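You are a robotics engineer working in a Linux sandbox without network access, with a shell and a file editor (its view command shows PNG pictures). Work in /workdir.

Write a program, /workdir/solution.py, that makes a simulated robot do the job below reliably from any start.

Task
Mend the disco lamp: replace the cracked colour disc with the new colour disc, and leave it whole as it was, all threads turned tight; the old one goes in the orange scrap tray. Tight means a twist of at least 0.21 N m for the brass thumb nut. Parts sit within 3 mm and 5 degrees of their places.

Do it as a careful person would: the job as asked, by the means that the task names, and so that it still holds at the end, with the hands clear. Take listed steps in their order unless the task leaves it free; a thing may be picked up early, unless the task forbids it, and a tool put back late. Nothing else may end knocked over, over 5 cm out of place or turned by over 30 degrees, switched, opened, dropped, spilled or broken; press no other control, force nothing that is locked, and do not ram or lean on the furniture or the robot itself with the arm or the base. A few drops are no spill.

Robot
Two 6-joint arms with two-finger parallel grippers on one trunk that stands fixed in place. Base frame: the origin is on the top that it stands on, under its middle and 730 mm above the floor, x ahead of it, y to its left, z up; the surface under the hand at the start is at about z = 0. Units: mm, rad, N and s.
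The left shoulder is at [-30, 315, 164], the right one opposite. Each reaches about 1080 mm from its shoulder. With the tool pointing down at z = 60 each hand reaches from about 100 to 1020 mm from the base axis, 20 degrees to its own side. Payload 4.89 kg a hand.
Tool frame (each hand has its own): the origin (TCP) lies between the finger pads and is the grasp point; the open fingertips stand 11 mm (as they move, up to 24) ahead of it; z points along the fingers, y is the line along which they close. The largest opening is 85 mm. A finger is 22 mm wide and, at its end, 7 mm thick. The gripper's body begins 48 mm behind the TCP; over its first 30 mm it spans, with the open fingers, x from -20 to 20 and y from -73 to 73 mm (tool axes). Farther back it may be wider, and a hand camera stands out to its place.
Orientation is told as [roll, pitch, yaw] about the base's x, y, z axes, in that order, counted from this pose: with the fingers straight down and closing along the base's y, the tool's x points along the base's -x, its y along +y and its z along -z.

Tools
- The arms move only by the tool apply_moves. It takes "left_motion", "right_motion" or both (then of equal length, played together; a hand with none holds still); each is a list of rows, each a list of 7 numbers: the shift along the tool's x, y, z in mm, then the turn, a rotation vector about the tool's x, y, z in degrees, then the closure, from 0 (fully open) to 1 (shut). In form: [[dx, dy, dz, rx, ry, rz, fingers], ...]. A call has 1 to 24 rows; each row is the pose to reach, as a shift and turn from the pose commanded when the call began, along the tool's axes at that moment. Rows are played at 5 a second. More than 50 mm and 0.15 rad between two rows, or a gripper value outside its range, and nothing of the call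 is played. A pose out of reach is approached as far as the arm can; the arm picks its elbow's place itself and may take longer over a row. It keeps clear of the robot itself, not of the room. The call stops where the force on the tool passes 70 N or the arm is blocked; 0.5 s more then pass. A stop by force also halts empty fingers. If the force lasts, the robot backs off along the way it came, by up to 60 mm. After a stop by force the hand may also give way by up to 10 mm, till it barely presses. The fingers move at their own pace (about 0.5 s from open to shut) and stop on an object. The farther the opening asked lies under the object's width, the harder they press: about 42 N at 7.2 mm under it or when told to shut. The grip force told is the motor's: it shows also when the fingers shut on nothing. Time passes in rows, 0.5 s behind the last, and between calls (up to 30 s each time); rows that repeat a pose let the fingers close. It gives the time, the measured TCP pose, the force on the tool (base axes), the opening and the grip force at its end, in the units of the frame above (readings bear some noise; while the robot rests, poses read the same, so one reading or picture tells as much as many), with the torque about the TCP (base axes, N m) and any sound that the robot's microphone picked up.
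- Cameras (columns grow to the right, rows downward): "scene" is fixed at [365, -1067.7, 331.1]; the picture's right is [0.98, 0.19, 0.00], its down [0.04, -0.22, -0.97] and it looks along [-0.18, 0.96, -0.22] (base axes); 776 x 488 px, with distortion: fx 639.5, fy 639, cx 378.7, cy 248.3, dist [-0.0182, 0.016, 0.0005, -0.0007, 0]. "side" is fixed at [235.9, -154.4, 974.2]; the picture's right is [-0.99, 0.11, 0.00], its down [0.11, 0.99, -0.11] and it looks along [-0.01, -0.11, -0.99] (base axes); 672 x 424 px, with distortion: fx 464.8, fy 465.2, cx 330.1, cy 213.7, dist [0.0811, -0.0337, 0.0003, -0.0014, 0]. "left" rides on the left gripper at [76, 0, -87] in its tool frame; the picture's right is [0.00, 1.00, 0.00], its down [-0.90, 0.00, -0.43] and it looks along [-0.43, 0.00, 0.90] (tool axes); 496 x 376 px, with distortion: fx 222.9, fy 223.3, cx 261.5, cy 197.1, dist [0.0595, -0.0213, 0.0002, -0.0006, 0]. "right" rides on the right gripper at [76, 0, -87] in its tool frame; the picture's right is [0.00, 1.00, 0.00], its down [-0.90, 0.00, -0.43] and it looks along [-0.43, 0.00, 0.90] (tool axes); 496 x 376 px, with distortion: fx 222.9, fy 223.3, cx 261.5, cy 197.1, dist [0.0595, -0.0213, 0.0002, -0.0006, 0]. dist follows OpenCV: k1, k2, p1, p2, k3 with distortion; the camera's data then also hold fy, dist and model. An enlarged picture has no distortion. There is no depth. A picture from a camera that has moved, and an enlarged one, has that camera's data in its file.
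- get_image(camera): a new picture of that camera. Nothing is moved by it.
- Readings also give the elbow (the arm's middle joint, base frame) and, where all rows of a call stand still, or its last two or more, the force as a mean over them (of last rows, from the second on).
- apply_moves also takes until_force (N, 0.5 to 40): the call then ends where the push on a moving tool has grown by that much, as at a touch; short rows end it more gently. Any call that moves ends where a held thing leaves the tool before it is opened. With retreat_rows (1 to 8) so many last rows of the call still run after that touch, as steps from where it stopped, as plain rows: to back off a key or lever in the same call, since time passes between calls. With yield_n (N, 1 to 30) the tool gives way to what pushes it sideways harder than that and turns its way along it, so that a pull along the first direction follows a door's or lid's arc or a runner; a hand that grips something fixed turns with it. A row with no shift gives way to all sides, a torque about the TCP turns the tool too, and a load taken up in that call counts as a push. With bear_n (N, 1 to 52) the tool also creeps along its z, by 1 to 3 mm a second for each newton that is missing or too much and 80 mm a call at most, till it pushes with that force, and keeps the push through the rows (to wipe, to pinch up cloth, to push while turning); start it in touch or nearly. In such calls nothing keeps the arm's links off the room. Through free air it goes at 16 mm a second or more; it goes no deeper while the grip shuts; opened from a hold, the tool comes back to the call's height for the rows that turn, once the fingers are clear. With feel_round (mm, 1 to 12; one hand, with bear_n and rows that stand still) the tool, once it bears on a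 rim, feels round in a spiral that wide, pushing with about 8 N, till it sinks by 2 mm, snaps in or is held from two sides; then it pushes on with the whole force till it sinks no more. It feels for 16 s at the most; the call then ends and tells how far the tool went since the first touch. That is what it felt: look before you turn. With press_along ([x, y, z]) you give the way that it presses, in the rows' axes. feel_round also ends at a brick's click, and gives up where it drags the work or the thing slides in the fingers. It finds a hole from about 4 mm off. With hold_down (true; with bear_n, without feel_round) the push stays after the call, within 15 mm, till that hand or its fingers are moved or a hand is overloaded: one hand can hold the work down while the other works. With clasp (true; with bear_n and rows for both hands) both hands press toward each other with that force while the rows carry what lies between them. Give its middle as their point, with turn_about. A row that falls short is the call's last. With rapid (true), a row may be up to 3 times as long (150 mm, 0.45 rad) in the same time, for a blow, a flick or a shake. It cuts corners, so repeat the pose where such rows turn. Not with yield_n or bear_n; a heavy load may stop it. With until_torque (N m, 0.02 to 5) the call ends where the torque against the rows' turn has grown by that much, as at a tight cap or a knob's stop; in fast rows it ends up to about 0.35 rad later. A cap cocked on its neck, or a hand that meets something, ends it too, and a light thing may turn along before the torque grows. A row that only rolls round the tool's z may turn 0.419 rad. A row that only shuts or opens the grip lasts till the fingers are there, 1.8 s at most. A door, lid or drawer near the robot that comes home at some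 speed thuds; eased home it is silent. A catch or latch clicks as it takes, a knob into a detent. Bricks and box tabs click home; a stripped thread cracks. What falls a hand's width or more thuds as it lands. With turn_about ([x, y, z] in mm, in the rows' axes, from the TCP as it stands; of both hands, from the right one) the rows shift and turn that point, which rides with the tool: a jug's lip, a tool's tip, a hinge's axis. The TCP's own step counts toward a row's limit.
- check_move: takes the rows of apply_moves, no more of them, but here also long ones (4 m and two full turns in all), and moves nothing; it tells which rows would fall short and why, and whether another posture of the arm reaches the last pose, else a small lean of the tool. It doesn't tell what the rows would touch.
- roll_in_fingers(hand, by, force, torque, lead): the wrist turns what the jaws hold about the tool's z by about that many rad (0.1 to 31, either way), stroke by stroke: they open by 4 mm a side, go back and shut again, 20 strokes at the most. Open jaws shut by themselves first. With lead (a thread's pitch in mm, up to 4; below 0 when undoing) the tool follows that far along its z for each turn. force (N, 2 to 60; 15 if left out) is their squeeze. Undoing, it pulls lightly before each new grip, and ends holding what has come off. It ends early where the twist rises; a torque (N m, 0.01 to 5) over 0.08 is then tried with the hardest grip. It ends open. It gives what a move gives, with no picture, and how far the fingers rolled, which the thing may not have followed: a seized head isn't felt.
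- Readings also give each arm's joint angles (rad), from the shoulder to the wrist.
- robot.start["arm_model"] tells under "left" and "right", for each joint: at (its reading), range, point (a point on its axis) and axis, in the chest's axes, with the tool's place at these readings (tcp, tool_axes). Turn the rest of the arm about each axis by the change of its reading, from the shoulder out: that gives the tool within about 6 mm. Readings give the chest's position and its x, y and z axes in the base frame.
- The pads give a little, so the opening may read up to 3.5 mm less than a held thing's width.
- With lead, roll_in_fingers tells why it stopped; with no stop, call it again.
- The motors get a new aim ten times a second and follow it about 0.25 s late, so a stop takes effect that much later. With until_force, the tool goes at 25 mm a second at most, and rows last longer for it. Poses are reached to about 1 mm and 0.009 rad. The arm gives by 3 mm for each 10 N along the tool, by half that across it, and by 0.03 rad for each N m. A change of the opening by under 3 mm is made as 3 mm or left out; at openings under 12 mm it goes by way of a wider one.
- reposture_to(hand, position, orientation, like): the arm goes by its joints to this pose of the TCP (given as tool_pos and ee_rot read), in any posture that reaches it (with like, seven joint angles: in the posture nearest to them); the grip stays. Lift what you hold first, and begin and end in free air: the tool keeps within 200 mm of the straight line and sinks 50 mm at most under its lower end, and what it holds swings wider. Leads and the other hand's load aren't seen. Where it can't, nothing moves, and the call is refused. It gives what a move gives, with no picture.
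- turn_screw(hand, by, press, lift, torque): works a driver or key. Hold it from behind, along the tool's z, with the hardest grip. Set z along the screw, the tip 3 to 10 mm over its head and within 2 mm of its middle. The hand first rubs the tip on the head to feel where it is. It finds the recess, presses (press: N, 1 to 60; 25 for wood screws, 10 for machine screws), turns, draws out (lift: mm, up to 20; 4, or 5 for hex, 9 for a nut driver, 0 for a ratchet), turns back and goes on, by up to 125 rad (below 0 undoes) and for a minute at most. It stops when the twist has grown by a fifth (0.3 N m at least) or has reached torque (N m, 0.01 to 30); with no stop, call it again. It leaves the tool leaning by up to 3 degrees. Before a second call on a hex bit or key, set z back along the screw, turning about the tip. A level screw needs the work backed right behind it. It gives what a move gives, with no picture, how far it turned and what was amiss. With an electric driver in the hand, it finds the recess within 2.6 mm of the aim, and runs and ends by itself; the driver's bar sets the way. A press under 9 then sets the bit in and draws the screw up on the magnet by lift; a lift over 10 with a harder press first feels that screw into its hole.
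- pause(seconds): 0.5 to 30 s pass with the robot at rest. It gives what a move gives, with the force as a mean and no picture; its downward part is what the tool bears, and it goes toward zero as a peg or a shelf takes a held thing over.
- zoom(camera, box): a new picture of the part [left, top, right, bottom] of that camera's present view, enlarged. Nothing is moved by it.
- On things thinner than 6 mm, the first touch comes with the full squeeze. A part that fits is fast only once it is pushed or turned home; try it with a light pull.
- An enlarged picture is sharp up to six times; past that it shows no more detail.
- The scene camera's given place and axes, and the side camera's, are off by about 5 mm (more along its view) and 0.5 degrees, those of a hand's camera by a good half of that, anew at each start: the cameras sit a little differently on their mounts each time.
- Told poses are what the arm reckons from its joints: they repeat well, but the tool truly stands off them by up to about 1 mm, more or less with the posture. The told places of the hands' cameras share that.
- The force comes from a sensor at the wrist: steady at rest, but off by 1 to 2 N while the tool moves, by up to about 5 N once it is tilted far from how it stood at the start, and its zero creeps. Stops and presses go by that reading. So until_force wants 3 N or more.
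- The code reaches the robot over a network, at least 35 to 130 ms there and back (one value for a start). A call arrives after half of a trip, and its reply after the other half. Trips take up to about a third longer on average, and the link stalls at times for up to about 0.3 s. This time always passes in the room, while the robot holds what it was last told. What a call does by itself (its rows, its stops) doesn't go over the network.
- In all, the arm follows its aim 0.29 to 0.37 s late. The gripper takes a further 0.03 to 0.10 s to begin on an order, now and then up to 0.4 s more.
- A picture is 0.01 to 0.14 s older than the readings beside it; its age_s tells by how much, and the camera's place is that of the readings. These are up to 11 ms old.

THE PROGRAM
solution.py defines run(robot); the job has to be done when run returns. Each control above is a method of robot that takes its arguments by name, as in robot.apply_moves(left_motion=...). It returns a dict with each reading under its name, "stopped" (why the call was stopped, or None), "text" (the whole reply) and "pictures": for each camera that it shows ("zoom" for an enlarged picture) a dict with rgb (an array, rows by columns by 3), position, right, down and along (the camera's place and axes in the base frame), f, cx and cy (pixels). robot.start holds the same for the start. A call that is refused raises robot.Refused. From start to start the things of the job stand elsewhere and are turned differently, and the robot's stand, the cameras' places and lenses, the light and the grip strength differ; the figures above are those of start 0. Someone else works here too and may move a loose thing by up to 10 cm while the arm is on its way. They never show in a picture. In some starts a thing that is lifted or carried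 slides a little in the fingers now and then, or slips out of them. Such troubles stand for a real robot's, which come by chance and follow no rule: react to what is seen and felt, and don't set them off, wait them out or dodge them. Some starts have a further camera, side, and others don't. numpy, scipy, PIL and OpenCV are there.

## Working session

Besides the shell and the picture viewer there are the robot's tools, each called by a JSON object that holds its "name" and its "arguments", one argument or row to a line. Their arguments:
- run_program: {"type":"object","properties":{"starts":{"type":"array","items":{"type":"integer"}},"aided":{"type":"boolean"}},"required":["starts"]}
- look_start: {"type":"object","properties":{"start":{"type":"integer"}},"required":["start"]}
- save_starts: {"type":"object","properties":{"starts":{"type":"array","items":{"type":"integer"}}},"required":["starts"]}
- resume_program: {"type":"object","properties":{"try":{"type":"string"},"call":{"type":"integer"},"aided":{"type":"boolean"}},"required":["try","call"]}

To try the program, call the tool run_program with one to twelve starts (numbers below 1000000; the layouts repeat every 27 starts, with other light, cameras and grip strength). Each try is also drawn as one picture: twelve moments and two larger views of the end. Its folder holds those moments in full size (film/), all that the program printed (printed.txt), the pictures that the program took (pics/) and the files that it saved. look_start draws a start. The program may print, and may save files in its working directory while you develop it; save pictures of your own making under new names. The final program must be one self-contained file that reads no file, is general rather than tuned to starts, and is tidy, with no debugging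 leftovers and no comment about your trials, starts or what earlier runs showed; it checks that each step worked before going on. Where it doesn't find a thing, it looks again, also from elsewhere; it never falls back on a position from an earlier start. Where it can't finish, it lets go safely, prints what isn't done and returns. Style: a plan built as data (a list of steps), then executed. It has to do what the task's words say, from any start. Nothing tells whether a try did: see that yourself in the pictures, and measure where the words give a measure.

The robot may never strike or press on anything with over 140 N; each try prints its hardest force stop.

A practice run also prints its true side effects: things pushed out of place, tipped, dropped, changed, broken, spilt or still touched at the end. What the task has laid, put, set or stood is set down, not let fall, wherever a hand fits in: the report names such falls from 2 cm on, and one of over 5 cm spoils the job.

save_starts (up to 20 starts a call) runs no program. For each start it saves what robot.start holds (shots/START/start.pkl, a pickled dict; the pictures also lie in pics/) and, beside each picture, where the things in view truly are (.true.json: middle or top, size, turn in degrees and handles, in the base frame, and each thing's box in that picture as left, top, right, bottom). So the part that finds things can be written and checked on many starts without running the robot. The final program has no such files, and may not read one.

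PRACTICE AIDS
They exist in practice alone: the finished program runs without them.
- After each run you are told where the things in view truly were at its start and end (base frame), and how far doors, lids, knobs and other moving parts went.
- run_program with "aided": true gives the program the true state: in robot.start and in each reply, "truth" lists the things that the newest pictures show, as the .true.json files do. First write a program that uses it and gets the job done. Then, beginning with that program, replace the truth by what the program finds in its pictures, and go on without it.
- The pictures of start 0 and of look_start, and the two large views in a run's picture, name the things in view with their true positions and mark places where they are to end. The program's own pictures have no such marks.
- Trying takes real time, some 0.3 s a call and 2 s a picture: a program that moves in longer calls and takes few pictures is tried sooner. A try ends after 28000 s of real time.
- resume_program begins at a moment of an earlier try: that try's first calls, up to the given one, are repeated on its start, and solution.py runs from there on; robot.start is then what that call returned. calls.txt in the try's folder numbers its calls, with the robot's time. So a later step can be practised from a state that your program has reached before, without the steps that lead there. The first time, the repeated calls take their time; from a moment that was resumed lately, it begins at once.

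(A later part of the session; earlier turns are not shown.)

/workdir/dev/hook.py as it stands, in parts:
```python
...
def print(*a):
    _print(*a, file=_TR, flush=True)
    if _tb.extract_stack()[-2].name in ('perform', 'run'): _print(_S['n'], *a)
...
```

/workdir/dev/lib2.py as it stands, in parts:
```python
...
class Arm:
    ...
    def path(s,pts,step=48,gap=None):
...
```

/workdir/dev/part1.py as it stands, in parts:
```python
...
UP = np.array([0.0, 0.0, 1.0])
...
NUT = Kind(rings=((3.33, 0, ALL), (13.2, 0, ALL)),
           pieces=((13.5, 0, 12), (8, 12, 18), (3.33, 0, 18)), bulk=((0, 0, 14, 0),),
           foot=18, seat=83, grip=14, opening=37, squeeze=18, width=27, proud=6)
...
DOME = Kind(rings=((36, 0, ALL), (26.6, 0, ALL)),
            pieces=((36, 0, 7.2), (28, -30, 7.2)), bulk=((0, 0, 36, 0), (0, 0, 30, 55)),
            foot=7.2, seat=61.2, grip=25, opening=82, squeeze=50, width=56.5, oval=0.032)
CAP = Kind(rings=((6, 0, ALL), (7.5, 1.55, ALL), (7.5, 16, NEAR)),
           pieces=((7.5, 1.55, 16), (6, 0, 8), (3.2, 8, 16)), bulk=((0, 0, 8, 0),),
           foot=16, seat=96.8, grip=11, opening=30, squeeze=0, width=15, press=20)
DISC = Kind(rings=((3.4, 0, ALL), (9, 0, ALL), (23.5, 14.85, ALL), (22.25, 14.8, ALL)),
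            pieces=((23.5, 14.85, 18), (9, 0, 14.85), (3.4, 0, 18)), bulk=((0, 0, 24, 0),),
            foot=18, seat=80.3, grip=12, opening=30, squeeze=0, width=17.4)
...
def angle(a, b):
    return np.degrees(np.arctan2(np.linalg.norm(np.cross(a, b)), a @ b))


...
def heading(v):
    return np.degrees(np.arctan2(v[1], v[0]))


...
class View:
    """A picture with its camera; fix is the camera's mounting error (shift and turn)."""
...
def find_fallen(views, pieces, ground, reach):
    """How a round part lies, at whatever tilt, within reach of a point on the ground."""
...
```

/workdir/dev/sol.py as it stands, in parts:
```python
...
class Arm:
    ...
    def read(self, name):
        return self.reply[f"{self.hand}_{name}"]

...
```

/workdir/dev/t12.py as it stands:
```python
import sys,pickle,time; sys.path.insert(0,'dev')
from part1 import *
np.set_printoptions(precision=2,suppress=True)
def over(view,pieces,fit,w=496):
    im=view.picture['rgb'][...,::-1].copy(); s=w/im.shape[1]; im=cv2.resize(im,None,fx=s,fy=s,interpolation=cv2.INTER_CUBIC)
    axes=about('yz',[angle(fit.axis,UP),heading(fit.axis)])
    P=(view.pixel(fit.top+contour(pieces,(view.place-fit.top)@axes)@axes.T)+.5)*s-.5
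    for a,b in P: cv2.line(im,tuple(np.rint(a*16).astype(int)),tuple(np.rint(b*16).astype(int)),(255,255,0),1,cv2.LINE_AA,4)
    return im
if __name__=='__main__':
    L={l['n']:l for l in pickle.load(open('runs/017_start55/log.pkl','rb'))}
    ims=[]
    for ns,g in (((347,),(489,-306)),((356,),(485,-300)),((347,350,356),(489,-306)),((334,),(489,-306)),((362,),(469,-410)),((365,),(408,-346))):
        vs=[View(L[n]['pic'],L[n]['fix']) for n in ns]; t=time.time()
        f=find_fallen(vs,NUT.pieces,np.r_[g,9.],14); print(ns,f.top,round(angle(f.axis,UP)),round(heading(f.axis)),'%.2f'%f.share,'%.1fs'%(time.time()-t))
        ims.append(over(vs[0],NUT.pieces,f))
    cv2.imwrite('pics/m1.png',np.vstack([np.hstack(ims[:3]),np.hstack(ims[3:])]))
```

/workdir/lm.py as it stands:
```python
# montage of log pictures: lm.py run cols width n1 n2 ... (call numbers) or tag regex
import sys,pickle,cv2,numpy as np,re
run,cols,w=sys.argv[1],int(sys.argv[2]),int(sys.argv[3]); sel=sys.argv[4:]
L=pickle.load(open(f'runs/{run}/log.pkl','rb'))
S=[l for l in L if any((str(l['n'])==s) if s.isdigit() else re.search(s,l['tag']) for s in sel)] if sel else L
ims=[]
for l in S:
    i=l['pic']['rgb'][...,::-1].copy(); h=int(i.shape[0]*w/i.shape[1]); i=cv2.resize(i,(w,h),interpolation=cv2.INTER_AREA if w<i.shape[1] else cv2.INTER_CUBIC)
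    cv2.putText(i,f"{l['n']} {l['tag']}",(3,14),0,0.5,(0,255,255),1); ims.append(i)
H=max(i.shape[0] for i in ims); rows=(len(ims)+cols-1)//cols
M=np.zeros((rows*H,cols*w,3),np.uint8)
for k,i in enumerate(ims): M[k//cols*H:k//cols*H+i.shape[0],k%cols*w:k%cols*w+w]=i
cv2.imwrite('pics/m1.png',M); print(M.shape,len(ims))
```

```bash
cd /workdir && python3 - <<'EOF'
import glob,re
for d in sorted(glob.glob('runs/017_*')+glob.glob('runs/016_*')):
    try: L=open(d+'/trace.txt').read().split('\n')
    except: L=open(d+'/printed.txt').read().split('\n')
    out=[];cur=None
    for l in L:
        if l.startswith('== unscrew'): cur=[];out.append(cur)
        elif l.startswith('=='): cur=None
        m=re.match(r'\d+ \d+s unscrew \[\s*\S+\s+\S+\s+(\S+?)\s*\].* T (\S+) w (\S+)(.*)',l)
        if m and cur is not None and float(m[3])<30: cur.append(m[2]+('S' if 'stopped' in m[4] else ''))
    yaws=re.findall(r'lamp \(array\(\[\s*(\S+),\s*(\S+?)\s*\]\), (\S+)\)','\n'.join(L))
    print(d[5:],' | '.join(' '.join(c) for c in out)); print('     lamp',yaws[2] if len(yaws)>2 else '',yaws[-1] if yaws else '')
EOF
```

```text
016_start28 -0.06 -0.02 -0.02 -0.03 -0.04 -0.03 -0.02 -0.02 0.04 0.02 0.01 | -0.01 -0.01 -0.01 -0.04 -0.02 -0.04 -0.04 -0.01 -0.01 0.01 0.0
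     lamp ('262.02', '-261.15', '-45.27') ('260.8', '-258.9', '-45.37')
016_start29 -0.06 -0.03 -0.04 0.0 -0.02 -0.04 -0.02 -0.01 0.0 0.01 0.0 | 0.0 -0.01 0.0 -0.01 0.0 0.0 -0.03 0.0 0.01 0.01 0.01
     lamp ('261.78', '-261.42', '-45.04') ('261.04', '-260.95', '-45.09')
016_start30 -0.05 -0.02 -0.02 -0.02 -0.02 -0.03 -0.02 0.01 0.01 -0.01 0.01 | 0.0 -0.02 -0.02 -0.02 -0.03 -0.02 -0.03 0.0 0.0 -0.01 0.0
     lamp ('262.09', '-261.21', '-45.0') ('262.05', '-259.57', '-44.9')
016_start31 -0.05 -0.04 -0.04 -0.02 -0.02 -0.04 -0.03 0.0 0.0 -0.01 -0.01 | -0.04 -0.02 -0.04 -0.02 -0.03 -0.02 -0.05 -0.01 -0.01 -0.02 -0.01
     lamp ('250.36', '80.03', '-89.75') ('250.99', '80.16', '-89.74')
016_start32 -0.05 -0.03 -0.03 -0.02 -0.05 -0.01 -0.02 0.02 0.01 -0.01 -0.01 | -0.02 -0.03 -0.03 -0.03 -0.02 -0.03 -0.04 0.0 0.01 -0.02 -0.02
     lamp ('261.05', '-261.91', '-44.99') ('260.64', '-261.48', '-44.87')
016_start33 -0.05 -0.03 -0.02 -0.03 -0.02 -0.02 -0.03 0.01 0.02 0.0 -0.01 | -0.02 -0.02 -0.03 -0.03 -0.02 -0.02 -0.02 0.01 0.01 0.01 -0.01
     lamp ('262.45', '-261.55', '-44.95') ('262.14', '-261.04', '-44.64')
016_start35 -0.05 -0.03 -0.04 -0.04 -0.03 -0.04 -0.05 -0.03 0.0 -0.02 -0.01 | -0.05 -0.03 -0.03 -0.05 -0.02 -0.03 -0.03 -0.01 0.0 -0.03 -0.02
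     lamp ('248.03', '80.47', '-89.99') ('246.25', '80.4', '-89.45')
016_start36 -0.08 -0.03 -0.05 -0.05 -0.02 -0.03 -0.02 0.0 0.0 -0.01 0.0 | -0.02 0.0 -0.03 0.01 -0.03 -0.02 -0.05 0.0 0.0 0.0 0.0
     lamp ('262.66', '-262.1', '-45.09') ('263.97', '-262.81', '-44.9')
016_start37 -0.06 -0.02 -0.03 -0.03 -0.03 -0.02 -0.02 -0.01 0.01 0.0 -0.01 | -0.02 -0.02 -0.02 -0.03 -0.02 -0.03 -0.04 0.0 0.0 0.0 -0.01
     lamp ('249.79', '80.11', '-89.89') ('248.96', '80.35', '-89.64')
016_start38 -0.06 0.01 -0.03 -0.01 -0.04 -0.01 -0.02 0.0 -0.01 -0.01 0.0 | -0.01 -0.01 -0.02 -0.03 -0.04 -0.02 -0.01 -0.02 0.0 -0.01 -0.02
     lamp ('260.96', '-261.25', '-45.1') ('259.31', '-259.94', '-44.92')
016_start40 -0.08 -0.04 -0.02 -0.02 -0.04 -0.05 -0.05 -0.01 0.0 -0.01 -0.01 | -0.03 -0.02 -0.03 -0.03 -0.02 -0.04 -0.03 0.01 0.0 -0.02 -0.01
     lamp ('259.46', '-261.73', '-44.98') ('259.45', '-262.21', '-44.86')
016_start43 -0.03 -0.02 -0.02 -0.03 -0.01 -0.03 -0.03 -0.01 0.0 0.01 0.01 | -0.01 -0.02 -0.02 -0.02 -0.03 -0.05 -0.02 0.0 0.01 0.01 0.01
     lamp ('262.89', '-261.73', '-44.98') ('263.39', '-262.26', '-44.28')
017_start39 -0.06 -0.04 -0.02 -0.02 -0.03 -0.04 -0.04 -0.02 -0.01 -0.02 0.01 | -0.03 -0.03 -0.03 -0.04 -0.04 -0.04 -0.03 -0.02 -0.01 0.01 0.0
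     lamp ('261.55', '-262.33', '-44.95') ('261.88', '-263.7', '-44.8')
017_start41 -0.06 -0.02 -0.05 -0.03 -0.02 -0.03 -0.04 0.01 0.0 0.01 -0.01 | -0.02 -0.03 -0.02 -0.03 -0.01 -0.01 -0.04 0.0 0.0 -0.02 -0.01
     lamp ('260.98', '-262.04', '-44.77') ('260.66', '-261.79', '-44.34')
017_start42 -0.05 -0.03 -0.03 -0.03 -0.02 -0.02 -0.02 0.01 0.0 0.0 0.01 | -0.01 -0.01 -0.03 -0.02 -0.02 -0.03 -0.02 0.0 0.01 0.0 0.0
     lamp ('249.91', '80.3', '-90.03') ('249.69', '81.54', '-89.89')
017_start54 -0.03 0.0 -0.01 -0.02 -0.03 -0.01 -0.02 0.02 0.01 0.03 0.01 | -0.01 -0.02 -0.02 -0.01 -0.01 -0.01 -0.02 0.02 -0.01 -0.01 0.0
     lamp ('261.98', '-262.02', '-44.7') ('261.91', '-263.24', '-44.47')
017_start55 0.01 -0.04 -0.03 -0.01 -0.04 -0.03 -0.03 -0.01 0.0 0.01 0.0 | -0.02 -0.03 -0.01 -0.03 -0.01 -0.04 -0.04 -0.01 -0.01 0.0 0.0
     lamp ('263.33', '-260.62', '-44.61') ('271.35', '-266.53', '-44.61')
017_start56 -0.07 0.0 -0.02 -0.02 -0.04 -0.02 -0.01 -0.01 0.01 0.0 0.0 | -0.04 -0.04 0.03 -0.02 -0.03 -0.03 -0.01 -0.01 0.0 0.01 -0.02
     lamp ('260.74', '-261.74', '-45.07') ('259.48', '-262.65', '-44.59')
017_start58 -0.06 -0.02 -0.01 -0.04 -0.02 -0.03 -0.02 -0.01 0.03 0.0 0.0 | 0.01 -0.03 0.0 -0.03 -0.02 -0.03 -0.03 0.01 0.0 0.01 -0.01
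     lamp ('249.24', '79.32', '-90.11') ('248.29', '79.42', '-89.88')
017_start59 -0.08 -0.02 -0.04 -0.03 -0.02 -0.03 -0.02 0.0 0.0 -0.01 -0.01 | -0.02 -0.02 -0.03 -0.02 -0.04 -0.03 -0.04 0.0 0.0 0.0 0.0
     lamp ('261.48', '-261.57', '-44.96') ('260.64', '-261.98', '-44.61')
017_start61 -0.07 -0.04 -0.02 -0.03 -0.04 -0.03 -0.03 0.0 -0.03 0.0 0.0 | 0.0 -0.04 -0.03 -0.02 -0.03 -0.04 -0.04 0.0 -0.01 -0.02 -0.01
     lamp ('249.52', '80.23', '-90.0') ('248.36', '80.63', '-89.52')
017_start62 -0.05 -0.02 -0.02 -0.02 -0.02 -0.02 -0.03 0.01 0.01 0.0 0.0 | -0.01 -0.02 -0.02 -0.01 -0.02 -0.01 -0.02 0.01 0.02 0.01 0.01
     lamp ('250.43', '80.38', '-90.03') ('250.33', '82.18', '-90.07')
017_start64 -0.05 0.0 -0.03 -0.02 -0.02 -0.01 0.0 0.0 0.01 -0.01 0.0 | -0.01 -0.03 -0.03 0.0 -0.02 -0.03 -0.03 0.0 0.0 0.0 0.0
     lamp ('249.62', '79.92', '-89.85') ('248.91', '80.12', '-89.69')
017_start66 -0.04 -0.01 -0.02 -0.02 -0.01 -0.02 -0.03 0.01 0.01 0.0 0.0 | -0.02 -0.02 -0.02 -0.02 -0.02 -0.01 0.0 -0.01 0.01 -0.01 0.02
     lamp ('261.99', '-261.65', '-44.89') ('261.97', '-261.61', '-44.21')
```

```bash
cd /workdir && cut -c1-230 runs/018_start36/printed.txt | head -40; for s in 28 29 31 37; do echo "--- $s"; grep -v "candidates\|fallen" runs/018_start$s/printed.txt | cut -c1-150 | head -12; done
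```

```text
DROP right nut [462.7, -311.1, 168.3] call 48
49 set_aside right nut: the held thing left the tool
    57 candidates right nut [[420.0, -310.0, 27.0], [421.0, -311.0, 27.0], [467.0, -413.0, 31.0], [487.0, -149.0, 18.0]] true [([214.0, -214.0, 74.0], 0), ([419.0, -310.0, 18.0], 0)]
DROP left nut [215.2, -215.0, 152.5] call 105
106 unscrew left nut: the held thing left the tool
    114 candidates left nut [[214.0, -213.0, 83.0], [515.0, -193.0, 18.0], [106.0, -174.0, 27.0], [211.0, -215.0, 83.0]] true [([214.0, -215.0, 80.0], 0), ([488.0, -311.0, 18.0], 0)]
185 unscrew left nut: the left nut does not come off
258 unscrew left nut: the left nut does not come off
DROP cap [272.9, -254.1, 162.7] call 346
347 set_aside cap: the held thing left the tool
    355 candidates cap [[126.0, -165.0, 25.0], [351.0, -14.0, 16.0], [319.0, -339.0, 70.0], [369.0, -476.0, 16.0]] true [([273.0, -254.0, 90.0], 0)]
    402 candidates new disc [[109.0, -173.0, 27.0], [355.0, -497.0, 18.0], [274.0, -255.0, 72.0], [313.0, -511.0, 18.0]] true [([106.0, -173.0, 18.0], 0)]
    411 candidates new disc [[107.0, -173.0, 27.0], [359.0, -473.0, 18.0], [121.0, -129.0, 27.0], [315.0, -473.0, 18.0]] true [([106.0, -173.0, 18.0], 0)]
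    434 fallen r23.5 views 2 at [ 315.27 -473.45    0.  ] -> [ 344.11 -443.83   26.27] tilt 80 head 47 q0.28 1s [true cracked colour disc [410.0, -412.0] z[13.0, 31.0] tilt 0]
    448 fallen r23.5 views 2 at [ 359.27 -473.45    0.  ] -> [ 370.84 -446.3    24.98] tilt 85 head 45 q0.57 1s [true cracked colour disc [410.0, -412.0] z[13.0, 31.0] tilt 0]
449 fit new disc: there is no room to stand the new disc up
    457 candidates new disc [[471.0, -412.0, 31.0], [365.0, -488.0, 18.0], [389.0, -402.0, 31.0], [331.0, -518.0, 18.0]] true [([106.0, -173.0, 18.0], 0)]
    471 fallen r23.5 views 2 at [ 330.84 -518.3     0.  ] -> [ 349.7  -486.32   12.93] tilt 120 head 86 q0.09 1s [true cracked colour disc [410.0, -412.0] z[13.0, 31.0] tilt 0]
    479 fallen r23.5 views 2 at [ 389.37 -402.18   13.  ] -> [ 410.01 -412.12   34.81] tilt 10 head -6 q0.68 1s [true cracked colour disc [410.0, -412.0] z[13.0, 31.0] tilt 0]
    485 candidates new disc [[286.0, -264.0, 72.0], [360.0, -486.0, 18.0], [331.0, -291.0, 72.0], [326.0, -514.0, 18.0]] true [([106.0, -173.0, 18.0], 0)]
    505 fallen r23.5 views 2 at [ 326.01 -514.12    0.  ] -> [ 347.77 -481.97   15.02] tilt 115 head 75 q0.09 1s [true cracked colour disc [410.0, -412.0] z[13.0, 31.0] tilt 0]
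    513 fallen r23.5 views 2 at [ 330.6  -291.24   54.  ] -> [ 361.16 -319.38   77.5 ] tilt 90 head -39 q0.50 1s [true cracked colour disc [410.0, -412.0] z[13.0, 31.0] tilt 0]
    521 fallen r23.5 views 2 at [ 360.01 -486.12    0.  ] -> [ 381.22 -456.75   24.98] tilt 85 head 45 q0.58 1s [true cracked colour disc [410.0, -412.0] z[13.0, 31.0] tilt 0]
522 fit new disc: there is no room to stand the new disc up
    530 candidates new disc [[530.0, -329.0, 27.0], [279.0, -157.0, 31.0], [400.0, -391.0, 31.0], [239.0, -169.0, 72.0]] true [([106.0, -173.0, 18.0], 0)]
    543 fallen r23.5 views 3 at [ 239.22 -168.75   54.  ] -> [ 265.2  -162.74   76.12] tilt 95 head 60 q0.48 1s [true purple dome guard [304.0, -132.0] z[9.0, 87.0] tilt 0]
    553 fallen r23.5 views 3 at [ 399.75 -390.58   13.  ] -> [ 410.87 -408.38   31.  ] tilt 0 head 0 q0.61 1s [true cracked colour disc [410.0, -412.0] z[13.0, 31.0] tilt 0]
DROP new disc [272.5, -254.6, 153.0] call 565
566 fit new disc: the held thing left the tool
    574 candidates new disc [[323.0, -180.0, 31.0], [334.0, -484.0, 18.0], [273.0, -254.0, 72.0], [320.0, -182.0, 31.0]] true [([106.0, -173.0, 18.0], 0)]
DROP right nut [331.3, -289.1, 151.9] call 787
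788 fit right nut: the held thing left the tool
    796 candidates right nut [[332.0, -292.0, 83.0], [331.0, -293.0, 83.0], [345.0, -414.0, 31.0], [355.0, -305.0, 27.0]] true [([215.0, -219.0, 74.0], 0), ([330.0, -291.0, 80.0], 0)]
873 fit right nut: the right nut does not come off
    1019 candidates cracked disc [[471.0, -412.0, 31.0], [293.0, -492.0, 18.0], [332.0, -434.0, 18.0], [317.0, -454.0, 18.0]] true [([272.0, -264.0, 71.0], 0)]
    1042 fallen r23.5 views 2 at [ 317.32 -454.32    0.  ] -> [ 346.16 -424.7    26.27] tilt 80 head 47 q0.55 1s [true orange scrap tray [411.0, -413.0] z[9.0, 31.0] tilt 0]
1046 scrap cracked disc: there is no room to stand the cracked disc up
    1054 candidates cracked disc [[471.0, -412.0, 31.0], [314.0, -447.0, 18.0], [332.0, -434.0, 18.0], [288.0, -483.0, 18.0]] true [([272.0, -264.0, 71.0], 0)]
    1083 fallen r23.5 views 2 at [ 332.05 -433.53    0.  ] -> [ 339.51 -441.84   23.5 ] tilt 90 head -129 q0.50 1s [true orange scrap tray [411.0, -413.0] z[9.0, 31.0] tilt 0]
    1092 fallen r23.5 views 2 at [ 314.16 -446.7     0.  ] -> [ 341.58 -416.41   24.98] tilt 85 head 54 q0.41 1s [true orange scrap tray [411.0, -413.0] z[9.0, 31.0] tilt 0]
--- 28
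DROP right nut [310.1, -309.1, 167.6] call 46
47 unscrew right nut: the held thing left the tool
126 unscrew right nut: the right nut does not come off
459 unscrew left nut: the left nut does not stand
737 unscrew left nut: the left nut does not stand
1028 unscrew left nut: the left nut does not stand
1212 unscrew left nut: the place is out of reach
1528 unscrew left nut: the left nut does not stand
1533 Not done: unscrew left nut; set aside left nut; set aside guard; set aside dome; set aside cap; scrap cracked disc; fit new disc; fit cap; fit do
--- 29
DROP right nut [411.4, -310.4, 167.8] call 48
49 set_aside right nut: the held thing left the tool
225 set_aside right nut: the right nut does not stand
DROP guard [331.4, -164.2, 109.9] call 299
300 set_aside guard: the held thing left the tool
325 set_aside guard: something lies in the way
331 set_aside guard: something lies in the way
DROP dome [299.2, -130.6, 145.9] call 370
371 set_aside dome: the held thing left the tool
535 set_aside dome: the dome is not found
707 set_aside dome: the dome is not found
878 set_aside dome: the dome is not found
--- 31
DROP left nut [250.8, 147.9, 147.9] call 84
85 unscrew left nut: the held thing left the tool
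164 unscrew left nut: the left nut does not come off
237 unscrew left nut: the left nut does not come off
310 unscrew left nut: the left nut does not come off
398 set_aside cap: there is no room to take the cap
439 set_aside cap: the cap does not stand
480 set_aside cap: the cap does not stand
521 set_aside cap: the cap does not stand
562 set_aside cap: the cap does not stand
567 Not done: set aside cap; scrap cracked disc; fit new disc; fit cap; fit dome; fit guard; fit left nut; tighten left nut; fit right nut; tighten ri
--- 37
DROP right nut [375.1, -115.2, 168.2] call 48
49 set_aside right nut: the held thing left the tool
DROP dome [369.2, -45.2, 59.7] call 147
148 set_aside dome: the held thing left the tool
153 set_aside dome: something lies in the way
158 set_aside dome: something lies in the way
163 set_aside dome: something lies in the way
DROP cap [249.2, 80.4, 142.9] call 213
214 set_aside cap: the held thing left the tool
DROP cracked disc [243.2, -132.7, 77.5] call 255
256 scrap cracked disc: the held thing left the tool
DROP new disc [203.6, 241.3, 100.1] call 307
```

```bash
cd /workdir && awk '$1>=400 && $1<=412 || /^ +4(0[0-9]|1[0-2]) /' runs/018_start36/trace.txt | cut -c1-220; echo ----29; awk '($1+0)>=57 && ($1+0)<=135' runs/018_start29/trace.txt | grep -v "block\|survey" | cut -c1-200;
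```

```text
400 911s search/survey/travel [ 310.7 -197.3  340.7] [ 0.  0. 57.] F [-0.4  0.2  0. ] T -0.02 w 30.0
     401 block lamp [ 272.73 -256.03   54.  ] -33.1 c0.75
     401 block orange [ 410.73 -412.03   22.  ] 50.0 c0.66
     402 candidates new disc [[109.0, -173.0, 27.0], [355.0, -497.0, 18.0], [274.0, -255.0, 72.0], [313.0, -511.0, 18.0]] true [([106.0, -173.0, 18.0], 0)]
404 918s search/approach/travel [ 109.1 -171.5   98.6] [ 0.  0. 57.] F [-0.6  0.8  0.6] T -0.02 w 30.0
     405 rings3.4x1 [ 107.27 -173.45   27.  ] d [-1.34 -0.89  0.  ] ax [0. 0.] q0.60 [true new colour disc [106.0, -173.0] z[9.0, 27.0] tilt 0]
     405 rings3.4x95 [ 107.11 -173.71   27.59] d [-1.5  -1.15  0.59] ax [-0.7 -0.9] q0.73 
407 925s find/approach/travel [ 108.1 -172.    98.1] [ 0. -0. 57.] F [-0.5  0.8  0. ] T -0.01 w 30.0
     408 rings3.4x1 [ 107.46 -173.5    27.  ] d [ 0.19 -0.05  0.  ] ax [0. 0.] q0.54 [true new colour disc [106.0, -173.0] z[9.0, 27.0] tilt 0]
     408 rings3.4x95 [ 107.37 -173.63   27.28] d [ 0.1  -0.19  0.28] ax [-0.2 -0.4] q0.54 
409 933s search/survey/travel [ 310.3 -197.1  341. ] [-0. -0. 57.] F [-0.8  0.5 -0.3] T -0.01 w 30.0
     410 block lamp [ 272.73 -256.03   54.  ] -33.1 c0.74
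     410 block orange [ 410.73 -412.03   22.  ] 50.0 c0.66
     411 candidates new disc [[107.0, -173.0, 27.0], [359.0, -473.0, 18.0], [121.0, -129.0, 27.0], [315.0, -473.0, 18.0]] true [([106.0, -173.0, 18.0], 0)]
----29
     57 candidates right nut [[372.0, -315.0, 27.0], [373.0, -316.0, 27.0], [351.0, -306.0, 72.0], [351.0, -304.0, 72.0]] true [([213.0, -213.0, 74.0], 0), ([373.0, -315.0, 18.0], 180)]
59 135s search/approach/travel [ 370.6 -315.   101.4] [  0.  -0. 135.] F [0.4 0.2 0.1] T 0.03 w 37.1
     60 rings3.33x1 [ 372.84 -315.03   27.  ] d [ 0.36 -0.22  0.  ] ax [0. 0.] q0.42 [true brass thumb nut [373.0, -315.0] z[9.0, 27.0] tilt 180]
     60 rings3.33x95 [ 376.45 -318.77   37.41] d [ 3.97 -3.95 10.41] ax [  1.3 -26.8] q0.58 
62 138s search/approach/travel [ 373.5 -316.6  101.3] [  0.   0. 135.] F [-0.3  0.6  0. ] T 0.0 w 37.1
     63 rings3.33x1 [ 372.52 -314.86   27.  ] d [-0.78  1.54  0.  ] ax [0. 0.] q0.34 [true brass thumb nut [373.0, -315.0] z[9.0, 27.0] tilt 180]
     63 rings3.33x95 [ 376.49 -318.67   37.53] d [ 3.19 -2.27 10.53] ax [25.8  0.1] q0.59 
65 145s search/approach/travel [ 356.3 -311.3  147.6] [  1.  20. -37.] F [0.4 0.2 0.3] T 0.02 w 37.1
66 147s search/approach/travel [ 355.3 -311.2  147.6] [  0.  20. -45.] F [0.2 0.2 0.1] T 0.04 w 37.1
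     67 rings3.33x1 [ 360.77 -305.75   72.  ] d [9.47 0.23 0.  ] ax [0. 0.] q0.40 [true brass thumb nut [373.0, -315.0] z[9.0, 27.0] tilt 180]
     67 rings3.33x95 [ 362.5  -307.45   77.14] d [11.2  -1.46  5.14] ax [23.1 -4.5] q0.49 
69 150s search/approach/travel [ 357.1 -310.5  148.4] [ -0.  28. -45.] F [0.6 0.7 0.2] T 0.09 w 37.1
     70 rings3.33x1 [ 362.69 -310.13   72.  ] d [11.39 -5.73  0.  ] ax [0. 0.] q0.38 [true brass thumb nut [373.0, -315.0] z[9.0, 27.0] tilt 180]
     70 rings3.33x95 [ 362.66 -308.83   74.69] d [11.36 -4.43  2.69] ax [ -8.5 -16.9] q0.47 
71 check right hand would fall short: row 1 (row 1: joint 6 at its end (1 is at the shoulder); short by 11.0 mm and 0.471 rad; another posture of the arm reach
73 156s search/sight_fallen/travel [ 311.7 -342.7  199.6] [ 0.  0. 45.] F [ 0.4  0.3 -0.3] T 0.01 w 37.1
76 161s search/sight_fallen/travel [ 320.2 -258.9  199.7] [  0.  -0. -55.] F [ 0.4 -0.1 -0.2] T 0.02 w 37.1
78 162s find/search/sight_fallen [ 319.7 -259.9  199.8] [ 0. -0.  6.] F [0.2 0.1 0.5] T 0.0 w 37.1
     78 fallen r13.5 views 2 at [ 351.3 -304.4   54. ] -> [ 349.2  -322.43   67.45] tilt 95 head -45 q0.38 1s [true brass thumb nut [373.0, -315.0] z[9.0, 27.0] tilt 180]
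80 168s search/sight_fallen/travel [ 396.2 -338.2  200.1] [  0.  -0. 145.] F [-0.1  0.4 -0.2] T 0.02 w 37.1
83 172s search/sight_fallen/travel [ 311.8 -344.9  199.5] [-0. -0. 45.] F [0.7 0.6 0.3] T 0.01 w 37.1
86 176s search/sight_fallen/travel [ 319.6 -260.8  200.5] [ -0.  -0. -55.] F [-0.2  0.   0.1] T 0.02 w 37.1
88 178s find/search/sight_fallen [ 319.6 -260.7  200.5] [-0.  0.  6.] F [0.1 0.  0.3] T -0.01 w 37.1
     88 fallen r13.5 views 3 at [ 351.3  -305.99   54.  ] -> [ 344.2  -295.84   68.49] tilt 85 head -135 q0.37 1s [true brass thumb nut [373.0, -315.0] z[9.0, 27.0] tilt 180]
90 184s search/sight_fallen/travel [ 418.6 -348.6  199.8] [ -0.   0. 145.] F [-0.3  0.4  0.2] T 0.02 w 37.1
93 188s search/sight_fallen/travel [ 334.5 -354.9  199.4] [-0.  0. 45.] F [0.3 0.5 0. ] T 0.02 w 37.1
96 192s search/sight_fallen/travel [ 341.6 -271.1  200. ] [ -0.   0. -55.] F [-0.2  0.3  0.2] T 0.02 w 37.1
98 194s find/search/sight_fallen [ 341.8 -271.1  200. ] [0. 0. 3.] F [0.2 0.1 0.1] T 0.0 w 37.1
     98 fallen r13.5 views 3 at [ 373.3 -316.4    9. ] -> [ 373.3  -315.25    9.  ] tilt 180 head -6 q0.64 1s [true brass thumb nut [373.0, -315.0] z[9.0, 27.0] tilt 180]
101 199s find/turn_up/travel [ 379.1 -321.3   96.3] [  0.  36. -45.] F [0.2 0.6 0.9] T 0.08 w 43.2
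102 202s reach_for/find/turn_up [ 379.1 -321.    36.3] [  0.  36. -45.] F [0.  0.6 0.4] T 0.06 w 43.2
103 203s reach_for/find/turn_up [ 379.1 -321.    36.4] [  0.  36. -45.] F [0.1 0.4 1. ] T 0.04 w 27.2
104 205s reach_for/find/turn_up [ 378.4 -320.9   96.6] [  0.  36. -45.] F [0.5 0.3 0. ] T 0.05 w 27.2
105 206s reach_for/find/turn_up [ 378.3 -320.8  200.2] [  0.  36. -45.] F [ 0.3  1.  -0.6] T 0.1 w 27.2
106 210s find/turn_up/travel [ 473.8 -298.3   62.7] [  0. -36. -45.] F [ 0.1 -0.1 -0.5] T 0.04 w 27.2
107 213s reach_for/find/turn_up [ 474.3 -298.1   37.5] [  0. -36. -45.] F [ 0.1 -0.1 -0.1] T 0.01 w 25.9 stopped in row 11 (right hand): the force on the tool changed by as mu
108 214s reach_for/find/turn_up [ 474.3 -298.1   37.7] [  0. -36. -45.] F [0.2 0.  0. ] T -0.02 w 32.3
109 215s reach_for/find/turn_up [ 474.3 -298.1   37.6] [  0. -36. -45.] F [ 0.2 -0.1  0.2] T -0.01 w 43.2
110 217s reach_for/find/turn_up [ 474.  -298.2  127.8] [  0. -36. -45.] F [ 0.3  0.  -0.3] T 0.0 w 43.2
112 220s find/approach/travel [ 487.2 -310.4  101.3] [ 0.  0. 45.] F [0.4 0.6 0.4] T 0.02 w 37.1
     113 rings3.33x1 [ 481.81 -304.55   27.  ] d [-5.31  5.99  0.  ] ax [0. 0.] q0.31 [true brass thumb nut [482.0, -305.0] z[4.0, 40.0] tilt 90]
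     113 rings3.33x95 [ 486.8  -299.33   12.12] d [ -0.31  11.2  -14.88] ax [-10.    9.5] q0.43 
     116 candidates right nut [[475.0, -307.0, 27.0], [483.0, -307.0, 27.0], [466.0, -412.0, 31.0], [485.0, -149.0, 18.0]] true [([213.0, -213.0, 74.0], 0), ([482.0, -305.0, 22.0], 90)]
118 230s search/approach/travel [ 475.2 -307.1  101.5] [ 0.  0. 45.] F [0.1 0.3 0.4] T 0.01 w 37.1
     119 rings3.33x1 [ 479.36 -299.28   27.  ] d [4.59 7.73 0.  ] ax [0. 0.] q0.26 [true brass thumb nut [482.0, -305.0] z[4.0, 40.0] tilt 90]
     119 rings3.33x95 [ 486.7  -300.64   16.31] d [ 11.93   6.37 -10.69] ax [-0.9  4.5] q0.37 
121 233s search/approach/travel [ 483.2 -306.6  100.4] [ 0.  0. 45.] F [-0.1  0.4  0.6] T 0.02 w 37.1
     122 rings3.33x1 [ 479.27 -299.48   27.  ] d [-3.85  7.05  0.  ] ax [0. 0.] q0.28 [true brass thumb nut [482.0, -305.0] z[4.0, 40.0] tilt 90]
     122 rings3.33x95 [ 482.2  -305.08   27.71] d [-0.92  1.45  0.71] ax [12.4  1. ] q0.41 
124 238s search/approach/travel [ 484.8 -148.4   91.7] [ 0.  0. 45.] F [-0.1  0.4  0.2] T 0.02 w 37.1
     125 rings3.33x1 [ 474.96 -156.97   18.  ] d [-10.16  -8.43   0.  ] ax [0. 0.] q0.17 [true brass thumb nut [482.0, -305.0] z[4.0, 40.0] tilt 90]
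     125 rings3.33x95 [ 478.11 -154.34    8.87] d [-7.01 -5.8  -9.13] ax [ 1.7 10.9] q0.19 
127 244s search/sight_fallen/travel [ 530.1 -179.2  199.7] [  0.   0. 145.] F [-0.1  0.7 -0.3] T -0.01 w 37.1
130 248s search/sight_fallen/travel [ 446.7 -187.6  199.7] [-0.  0. 45.] F [0.3 0.6 0.2] T 0.02 w 37.1
133 252s search/sight_fallen/travel [ 453.4 -103.1  200.2] [  0.   0. -55.] F [-0.2  0.   0.2] T 0.03 w 37.1
135 254s find/search/sight_fallen [ 453.3 -103.1  200.1] [ 0. -0. 23.] F [0.1 0.3 0. ] T 0.03 w 37.1
     135 fallen r13.5 views 3 at [ 485.12 -148.53    0.  ] -> [ 494.54 -148.32   13.5 ] tilt 90 head 45 q0.43 1s [true brass thumb nut [482.0, -305.0] z[4.0, 40.0] tilt 90]
```

```bash
cd /workdir && echo ----37; awk '($1+0)>=145 && ($1+0)<=170' runs/018_start37/trace.txt | cut -c1-200;  echo ----29; awk '($1+0)>=298 && ($1+0)<=340' runs/018_start29/trace.txt | cut -c1-200
```

```text
----37
     145 rings36x1 [369.39 -45.09  52.  ] d [-0.32  0.19  0.  ] ax [0. 0.] q0.59 [true prism dome [370.0, -45.0] z[45.0, 107.0] tilt 0]
     145 rings36x36 [369.91 -45.11  51.1 ] d [ 0.2   0.16 -0.9 ] ax [-0.6 -0. ] q0.74 
146 311s set_aside/put_down/bring [369.4 -45.4  77.6] [0. 0. 0.] F [-0.4 -0.2  0.6] T 0.01 w 55.7
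148 316s set_aside/put_down/lower [369.2 -45.3  60.4] [0. 0. 0.] F [-0.5  0.   3.1] T 0.0 w 55.7
149 318s put_down/bring/travel [368.9 -45.2  76.7] [0. 0. 0.] F [-0.2  0.  -0.2] T -0.02 w 55.7
     150 rings36x1 [362.55 -44.68  50.8 ] d [-6.14  0.01  0.  ] ax [0. 0.] q0.22 [true prism dome [370.0, -45.0] z[25.0, 87.0] tilt 0]
     150 rings36x36 [365.46 -46.61  39.03] d [ -3.22  -1.93 -11.77] ax [ 4.3 -1. ] q0.40 
151 320s let_go/put_down/bring [368.9 -45.2  76.7] [0. 0. 0.] F [-0.2 -0.3 -0.4] T -0.01 w 55.7
152 322s let_go/put_down/lower [369.7 -45.1  60.5] [0. 0. 0.] F [ 0.2 -0.4  1.9] T 0.0 w 55.7 stopped in row 8 (left hand): the force on the tool changed by as much
153 323s let_go/put_down/lower [369.7 -45.1  60.5] [0. 0. 0.] F [ 0.1 -0.4  1.7] T 0.0 w 55.7 stopped in row 3 (left hand): the force on the tool changed by as much
154 326s put_down/bring/travel [324.3 250.8  76.9] [0. 0. 0.] F [-0.9 -0.1  0.3] T 0.03 w 55.7
     155 rings36x1 [315.29 247.12  51.  ] d [-8.79 -4.19  0.  ] ax [0. 0.] q0.21 [true prism dome [325.0, 251.0] z[25.0, 87.0] tilt 0]
     155 rings36x36 [321.49 252.33  37.96] d [ -2.6    1.02 -13.04] ax [ 3.5 -0.1] q0.38 
156 328s let_go/put_down/bring [324.  251.1  76.2] [0. 0. 0.] F [-0.3  0.1  0.1] T 0.01 w 55.7
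157 330s let_go/put_down/lower [324.  250.8  67.6] [0. 0. 0.] F [-0.6 -0.7  2.1] T 0.01 w 55.7 stopped in row 5 (left hand): the force on the tool changed by as much
158 331s let_go/put_down/lower [324.1 250.8  67.4] [ 0. -0.  0.] F [-0.6 -1.3  2. ] T 0.01 w 55.7 stopped in row 3 (left hand): the force on the tool changed by as much
159 333s put_down/bring/travel [377.6 302.9  76.3] [-0.  0.  0.] F [-1.3 -0.9  0. ] T -0.01 w 55.7
     160 rings36x1 [369.01 299.05  50.43] d [-8.33 -4.29  0.03] ax [0.1 0.2] q0.21 [true prism dome [378.0, 303.0] z[25.0, 87.0] tilt 0]
     160 rings36x36 [375.59 304.16  36.9 ] d [ -1.74   0.82 -13.5 ] ax [ 3.2 -0. ] q0.42 
161 335s let_go/put_down/bring [378.  302.6  90.6] [-0. -3.  0.] F [-1.   0.  -0.8] T -0.03 w 55.7
162 338s let_go/put_down/lower [377.3 302.7  68. ] [-0. -3.  0.] F [-1.1 -0.3  0.3] T 0.0 w 55.7 stopped in row 10 (left hand): the force on the tool changed by as muc
163 339s let_go/put_down/lower [377.3 302.5  67.9] [-0. -3.  0.] F [-1.1 -0.5  1.8] T 0.02 w 55.7 stopped in row 3 (left hand): the force on the tool changed by as much
164 341s put_down/bring/travel [290.2 301.7  89.8] [-0. -3.  0.] F [ 0.  -0.5 -0.1] T 0.0 w 55.7
     165 rings36x1 [289.94 300.76  50.35] d [-0.54 -2.13  0.  ] ax [-0.1  0.1] q0.43 [true prism dome [292.0, 302.0] z[36.0, 103.0] tilt 3]
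     165 rings36x36 [293.28 301.84  44.55] d [ 2.8  -1.05 -5.8 ] ax [-4.   0.4] q0.90 
166 344s let_go/put_down/bring [290.2 302.   96.8] [0. 1. 0.] F [-0.3 -0.4 -0.6] T -0.01 w 55.7
167 347s let_go/put_down/lower [290.6 301.9  64.3] [0. 1. 0.] F [-0.7 -0.5  0.3] T 0.01 w 55.7 stopped in row 14 (left hand): the force on the tool changed by as muc
168 348s let_go/put_down/release [290.1 302.1  64.4] [0. 1. 0.] F [ 0.  -0.6  0.6] T 0.01 w 60.0
169 350s let_go/put_down/release [290.1 302.1  64.5] [0. 1. 0.] F [-0.5 -0.5  0.9] T 0.01 w 82.1
170 351s let_go/put_down/release [289.8 302.3 124.5] [0. 1. 0.] F [-0.7 -0.1  0. ] T -0.01 w 82.1
----29
298 546s set_aside/put_down/bring [ 331.4 -164.1  129.7] [ 0.  0. 45.] F [-0.4  0.9 -0.2] T 0.01 w 14.1
300 550s set_aside/put_down/lower [ 331.7 -164.1  110.8] [ 0.  0. 45.] F [-1.2  0.7  5.1] T 0.02 w 0.0
301 551s let_go [ 331.7 -164.1  111.2] [ 0.  0. 45.] F [-0.4  0.7  2. ] T 0.02 w 9.9
302 552s let_go [ 331.6 -165.1  170. ] [ 0.  0. 45.] F [0.  0.8 0.6] T 0.0 w 9.9
303 553s let_go [ 331.3 -164.6  169.7] [ 0.  0. 22.] F [-0.2  0.6  0.3] T 0.01 w 9.9
304 556s survey/travel [ 310.  -211.6  339.1] [-0.  0. 45.] F [0.2 1.  0.7] T 0.0 w 9.9
     305 block lamp [ 261.7  -261.32   54.  ] -45.1 c0.63
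     305 block orange [ 405.7  -414.32   22.  ] 50.0 c0.66
306 558s search/survey/travel [ 311.2 -212.   338.9] [-0.  0. 45.] F [-0.2  0.9  0.3] T 0.01 w 32.0
     307 block lamp [ 261.7  -263.32   54.  ] -45.1 c0.66
     307 block orange [ 405.7  -417.32   22.  ] 50.0 c0.66
     308 block purple [ 329.7 -164.1   13. ] -45.1 c0.78
     308 candidates guard [[330.0, -164.0, 13.0]] true [([331.0, -164.0, 48.0], 0)]
310 562s search/approach/travel [ 329.1 -163.7  154.9] [-0.  0. 45.] F [-0.1  0.4  1.2] T 0.03 w 32.0
     311 block purple [ 330.7 -164.1   13. ] -45.1 c0.81
313 564s find/approach/travel [ 331.  -164.   154.9] [-0.  0. 45.] F [-0.3  0.4  1. ] T 0.03 w 32.0
     314 block purple [ 330.7 -165.1   13. ] -45.1 c0.80
316 566s set_aside/take/reach_for [ 330.7 -164.9  154.8] [-0.  0. 45.] F [-0.4  0.6  0.8] T 0.0 w 32.0
317 569s set_aside/take/reach_for [ 331.  -164.9   94.4] [-0.  0. 45.] F [-0.4  0.8  0.8] T 0.02 w 32.0
318 570s set_aside/take/close_on [ 330.9 -164.9   94.4] [ 0. -0. 45.] F [-0.2  1.1  1.1] T 0.02 w 14.1
319 573s set_aside/take/lift [ 330.8 -165.6  154.5] [-0. -0. 45.] F [-0.1  0.6 -1. ] T 0.0 w 14.1
320 575s put_down/bring/travel [191.8 -65.3 129. ] [ 0. -0. 45.] F [-0.1  0.7  0.2] T -0.01 w 14.1
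     321 rings4x1 [143.64 -16.25  47.6 ] d [-0.01  1.03  0.  ] ax [-0.1 -0.1] q0.93 [true purple dome guard [192.0, -65.0] z[43.0, 122.0] tilt 0]
     322 rings4x1 [ 239.83 -112.21   47.6 ] d [0.05 1.28 0.  ] ax [-0.1 -0.1] q0.86 [true brass thumb nut [255.0, -56.0] z[9.0, 27.0] tilt 0]
323 576s set_aside/put_down/bring [192.5 -66.5 129.7] [-0. -0. 45.] F [-0.3  0.9  0. ] T 0.02 w 14.1
324 578s set_aside/put_down/lower [192.7 -66.4 112.2] [-0. -0. 45.] F [-0.4  0.8  0.8] T 0.0 w 14.1 stopped in row 8 (right hand): the force on the tool changed by as muc
325 579s set_aside/put_down/lower [192.5 -66.3 112.2] [-0. -1. 45.] F [-0.6  1.   1.3] T 0.02 w 14.1 stopped in row 3 (right hand): the force on the tool changed by as muc
326 582s put_down/bring/travel [ 412.4 -248.1  129.4] [-0. -0. 45.] F [-0.2  0.7  0.3] T 0.02 w 14.1
     327 rings4x1 [ 364.77 -198.77   47.7 ] d [0.33 0.22 0.  ] ax [-0.2  0. ] q0.94 [true purple dome guard [412.0, -247.0] z[44.0, 122.0] tilt 0]
     328 rings4x1 [ 460.62 -294.95   47.97] d [0.05 0.25 0.  ] ax [-0.2  0. ] q0.92 [true brass thumb nut [461.0, -335.0] z[9.0, 27.0] tilt 0]
329 583s let_go/put_down/bring [ 412.2 -248.   129.4] [-0. -0. 45.] F [-0.2  0.7  0.1] T 0.03 w 14.1
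330 586s let_go/put_down/lower [ 412.4 -247.8  112. ] [-0. -0. 45.] F [-0.1  1.3  0.7] T 0.04 w 14.1 stopped in row 8 (right hand): the force on the tool changed by as muc
331 587s let_go/put_down/lower [ 412.1 -248.3  111.9] [ 0. -0. 45.] F [-0.6  0.9 -0.4] T 0.0 w 14.1 stopped in row 3 (right hand): the force on the tool changed by as muc
332 589s put_down/bring/travel [ 314.8 -150.5  129.7] [ 0. -0. 45.] F [ 0.3  0.2 -0.2] T -0.01 w 14.1
     333 rings4x1 [ 267.13 -102.46   48.01] d [ 0.37 -1.5  -0.  ] ax [ 0.1 -0.1] q0.83 [true brass thumb nut [255.0, -56.0] z[9.0, 27.0] tilt 0]
     334 rings4x1 [ 363.88 -198.43   47.74] d [ 0.98 -1.27 -0.  ] ax [ 0.1 -0.1] q0.94 [true purple dome guard [315.0, -150.0] z[43.0, 123.0] tilt 1]
335 590s let_go/put_down/bring [ 314.8 -149.2  129.3] [ 0. -0. 45.] F [-0.2  0.5 -0.3] T -0.01 w 14.1
336 593s let_go/put_down/lower [ 314.5 -149.    95.2] [ 0. -0. 45.] F [-0.5  1.1 -0.5] T 0.02 w 14.1 stopped in row 14 (right hand): the force on the tool changed by as mu
337 594s let_go/put_down/release [ 314.5 -149.    95.2] [ 0. -0. 45.] F [-0.6  0.8  0.6] T 0.01 w 17.9
338 596s let_go/put_down/release [ 314.5 -149.    95.2] [ 0. -0. 45.] F [-0.2  1.   0.3] T 0.01 w 32.0
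339 597s let_go/put_down/release [ 314.1 -149.1  155.7] [ 0. -0. 45.] F [-0.1  0.7  0.3] T -0.01 w 32.0
     340 block purple [ 313.74 -149.14   13.  ] -45.1 c0.80
```

```bash
cd /workdir && cat > dev/t13.py <<'EOF'
import sys,pickle; sys.path.insert(0,'dev')
from part1 import *
from t12 import over
# t13.py run:n ... overlay of fallen fits on their views
K={k.pieces[0][0]:k for k in (NUT,CAP,DISC,DOME)}
def load(run,n):
    L=pickle.load(open(f'runs/{run}/log.pkl','rb')); i=[k for k,l in enumerate(L) if l['tag']=='FALLEN' and l['n']==n][0]; e=L[i]
    return e,[View(l['pic'],e['fix']) for l in L[i-e['nv']:i]]
if __name__=='__main__':
    rows=[]
    for a in sys.argv[1:]:
        run,n=a.split(':'); e,vs=load(run,int(n)); P=K[e['r']].pieces
        f=find_fallen(vs,P,e['ground'],10+e['r']/3); print(a,f.top.round(1),round(angle(f.axis,UP)),round(heading(f.axis)),round(f.share,2))
        ims=[over(v,P,f,440) for v in vs]; ims+= [ims[0]*0]*(3-len(ims)); rows.append(np.hstack([cv2.resize(i,(440,333)) for i in ims]))
    cv2.imwrite('pics/m2.png',np.vstack(rows))
EOF
python3 dev/t13.py 018_start29:925 018_start37:627 018_start37:560; python3 lm.py 018_start36 2 496 405 408; awk '($1+0)>=136 && ($1+0)<=245' runs/018_start29/trace.txt | grep "fallen r\|turn_up\|rings3.33x1 " | cut -c1-190
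```

```text
018_start29:925 [381.2 -93.2  39.2] 120 -131 0.53
018_start37:627 [352.5 229.9  22.5] 90 -90 0.64
018_start37:560 [390.2 242.8   9. ] 180 0 0.67
(375, 992, 3) 2
     145 fallen r13.5 views 3 at [ 465.94 -412.01   13.  ] -> [ 459.98 -414.52   26.5 ] tilt 90 head -135 q0.44 1s [true orange scrap tray [407.0, -413.0] z[9.0, 31.0] tilt 0]
     155 fallen r13.5 views 3 at [ 483.12 -306.53    9.  ] -> [ 487.94 -311.93   22.5 ] tilt 90 head -45 q0.64 1s [true brass thumb nut [482.0, -305.0] z[4.0, 40.0] tilt 90]
159 293s find/turn_up/travel [ 486.5 -310.6   96.8] [  0. -18. 135.] F [0.  0.7 0.3] T 0.04 w 43.2
160 296s reach_for/find/turn_up [ 487.  -310.7   37. ] [ -0. -18. 135.] F [-0.2  0.7  0.6] T 0.04 w 43.2
161 297s reach_for/find/turn_up [ 486.9 -310.8   37. ] [ -0. -18. 135.] F [0.  0.7 0.6] T 0.03 w 25.9
162 299s reach_for/find/turn_up [ 486.3 -310.9   97. ] [  0. -18. 135.] F [ 0.   1.  -0.5] T 0.04 w 25.9
163 300s reach_for/find/turn_up [ 486.3 -310.9  199.8] [  0. -18. 135.] F [ 0.3  0.7 -1.3] T 0.05 w 25.9
164 304s find/turn_up/travel [ 453.4 -334.4   60.1] [ -0.  36. 135.] F [ 0.3 -0.2  0.1] T 0.01 w 25.9
165 306s reach_for/find/turn_up [ 454.  -333.9   34.6] [ -0.  36. 135.] F [0.8 0.4 0.6] T 0.01 w 25.9 stopped in row 11 (right hand): the force on the tool changed by as mu
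166 308s reach_for/find/turn_up [ 454.  -333.9   34.6] [ -0.  36. 135.] F [0.  0.  0.2] T 0.02 w 32.3
167 309s reach_for/find/turn_up [ 454.  -333.9   34.6] [ -0.  36. 135.] F [-0.1  0.1  0.6] T 0.02 w 43.2
168 310s reach_for/find/turn_up [ 453.8 -334.1  124.9] [ -0.  36. 135.] F [-0.3  0.  -0.3] T 0.04 w 43.2
     171 rings3.33x1 [ 460.46 -342.39   27.  ] d [ 0.24 -2.18  0.  ] ax [0. 0.] q0.35 [true brass thumb nut [461.0, -341.0] z[1.0, 40.0] tilt 45]
     177 rings3.33x1 [ 459.42 -344.88   27.  ] d [ 0.09 -5.56  0.  ] ax [0. 0.] q0.31 [true brass thumb nut [461.0, -341.0] z[1.0, 40.0] tilt 45]
     180 rings3.33x1 [ 459.51 -345.22   27.  ] d [ 1.29 -1.02  0.  ] ax [0. 0.] q0.30 [true brass thumb nut [461.0, -341.0] z[1.0, 40.0] tilt 45]
     183 rings3.33x1 [ 473.4  -154.56   18.  ] d [-10.82  -6.35   0.  ] ax [0. 0.] q0.15 [true brass thumb nut [461.0, -341.0] z[1.0, 40.0] tilt 45]
     193 fallen r13.5 views 3 at [ 484.22 -148.21    0.  ] -> [ 498.24 -152.01   13.5 ] tilt 90 head 45 q0.43 1s [true brass thumb nut [461.0, -341.0] z[1.0, 40.0] tilt 45]
     203 fallen r13.5 views 3 at [ 464.63 -412.56   13.  ] -> [ 459.24 -414.5    26.5 ] tilt 90 head -135 q0.44 1s [true orange scrap tray [406.0, -414.0] z[9.0, 31.0] tilt 0]
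     213 fallen r13.5 views 3 at [ 458.22 -344.21    9.  ] -> [ 465.38 -345.34   27.38] tilt 45 head -42 q0.73 1s [true brass thumb nut [461.0, -341.0] z[1.0, 40.0] tilt 45]
216 383s find/turn_up/travel [ 462.3 -342.2   97. ] [ -0.   0. -45.] F [0.  0.4 0.8] T 0.01 w 43.2
217 387s reach_for/find/turn_up [ 462.4 -342.    37.2] [ -0.  -0. -45.] F [0.2 0.8 0.5] T 0.03 w 43.2
218 388s reach_for/find/turn_up [ 462.4 -342.    37.1] [  0.  -0. -45.] F [0.2 0.9 0.6] T 0.04 w 25.9
219 390s reach_for/find/turn_up [ 461.9 -342.3   97.1] [  0.   0. -45.] F [ 0.1  0.5 -0.6] T 0.01 w 25.9
220 391s reach_for/find/turn_up [ 461.9 -342.6  200. ] [  0.   0. -45.] F [-0.1  0.8 -0.3] T 0.0 w 25.9
221 394s find/turn_up/travel [ 484.4 -302.4   57.5] [  0. -36. -45.] F [ 0.3  0.2 -0.3] T 0.01 w 25.9
222 397s reach_for/find/turn_up [ 484.6 -302.5   34.5] [  0. -36. -45.] F [-0.2 -0.1  1. ] T 0.03 w 25.9 stopped in row 10 (right hand): the force on the tool changed by as mu
223 398s reach_for/find/turn_up [ 484.7 -302.5   34.4] [ -0. -36. -45.] F [-0.2  0.2  0.5] T 0.02 w 32.3
224 398s reach_for/find/turn_up [ 484.7 -302.5   34.4] [  0. -36. -45.] F [-0.1  0.1  0.6] T 0.01 w 43.2
225 400s reach_for/find/turn_up [ 484.1 -302.2  124.7] [  0. -36. -45.] F [-0.2  0.3  0.2] T 0.0 w 43.2
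     233 rings3.33x1 [ 489.31 -307.51   27.  ] d [-0.64  0.2   0.  ] ax [0. 0.] q0.96 [true brass thumb nut [489.0, -307.0] z[9.0, 27.0] tilt 0]
     240 rings3.33x1 [ 461.51 -335.62   61.3 ] d [-0.3   0.59  0.  ] ax [0. 0.] q0.86 [true brass thumb nut [461.0, -336.0] z[44.0, 62.0] tilt 0]
```

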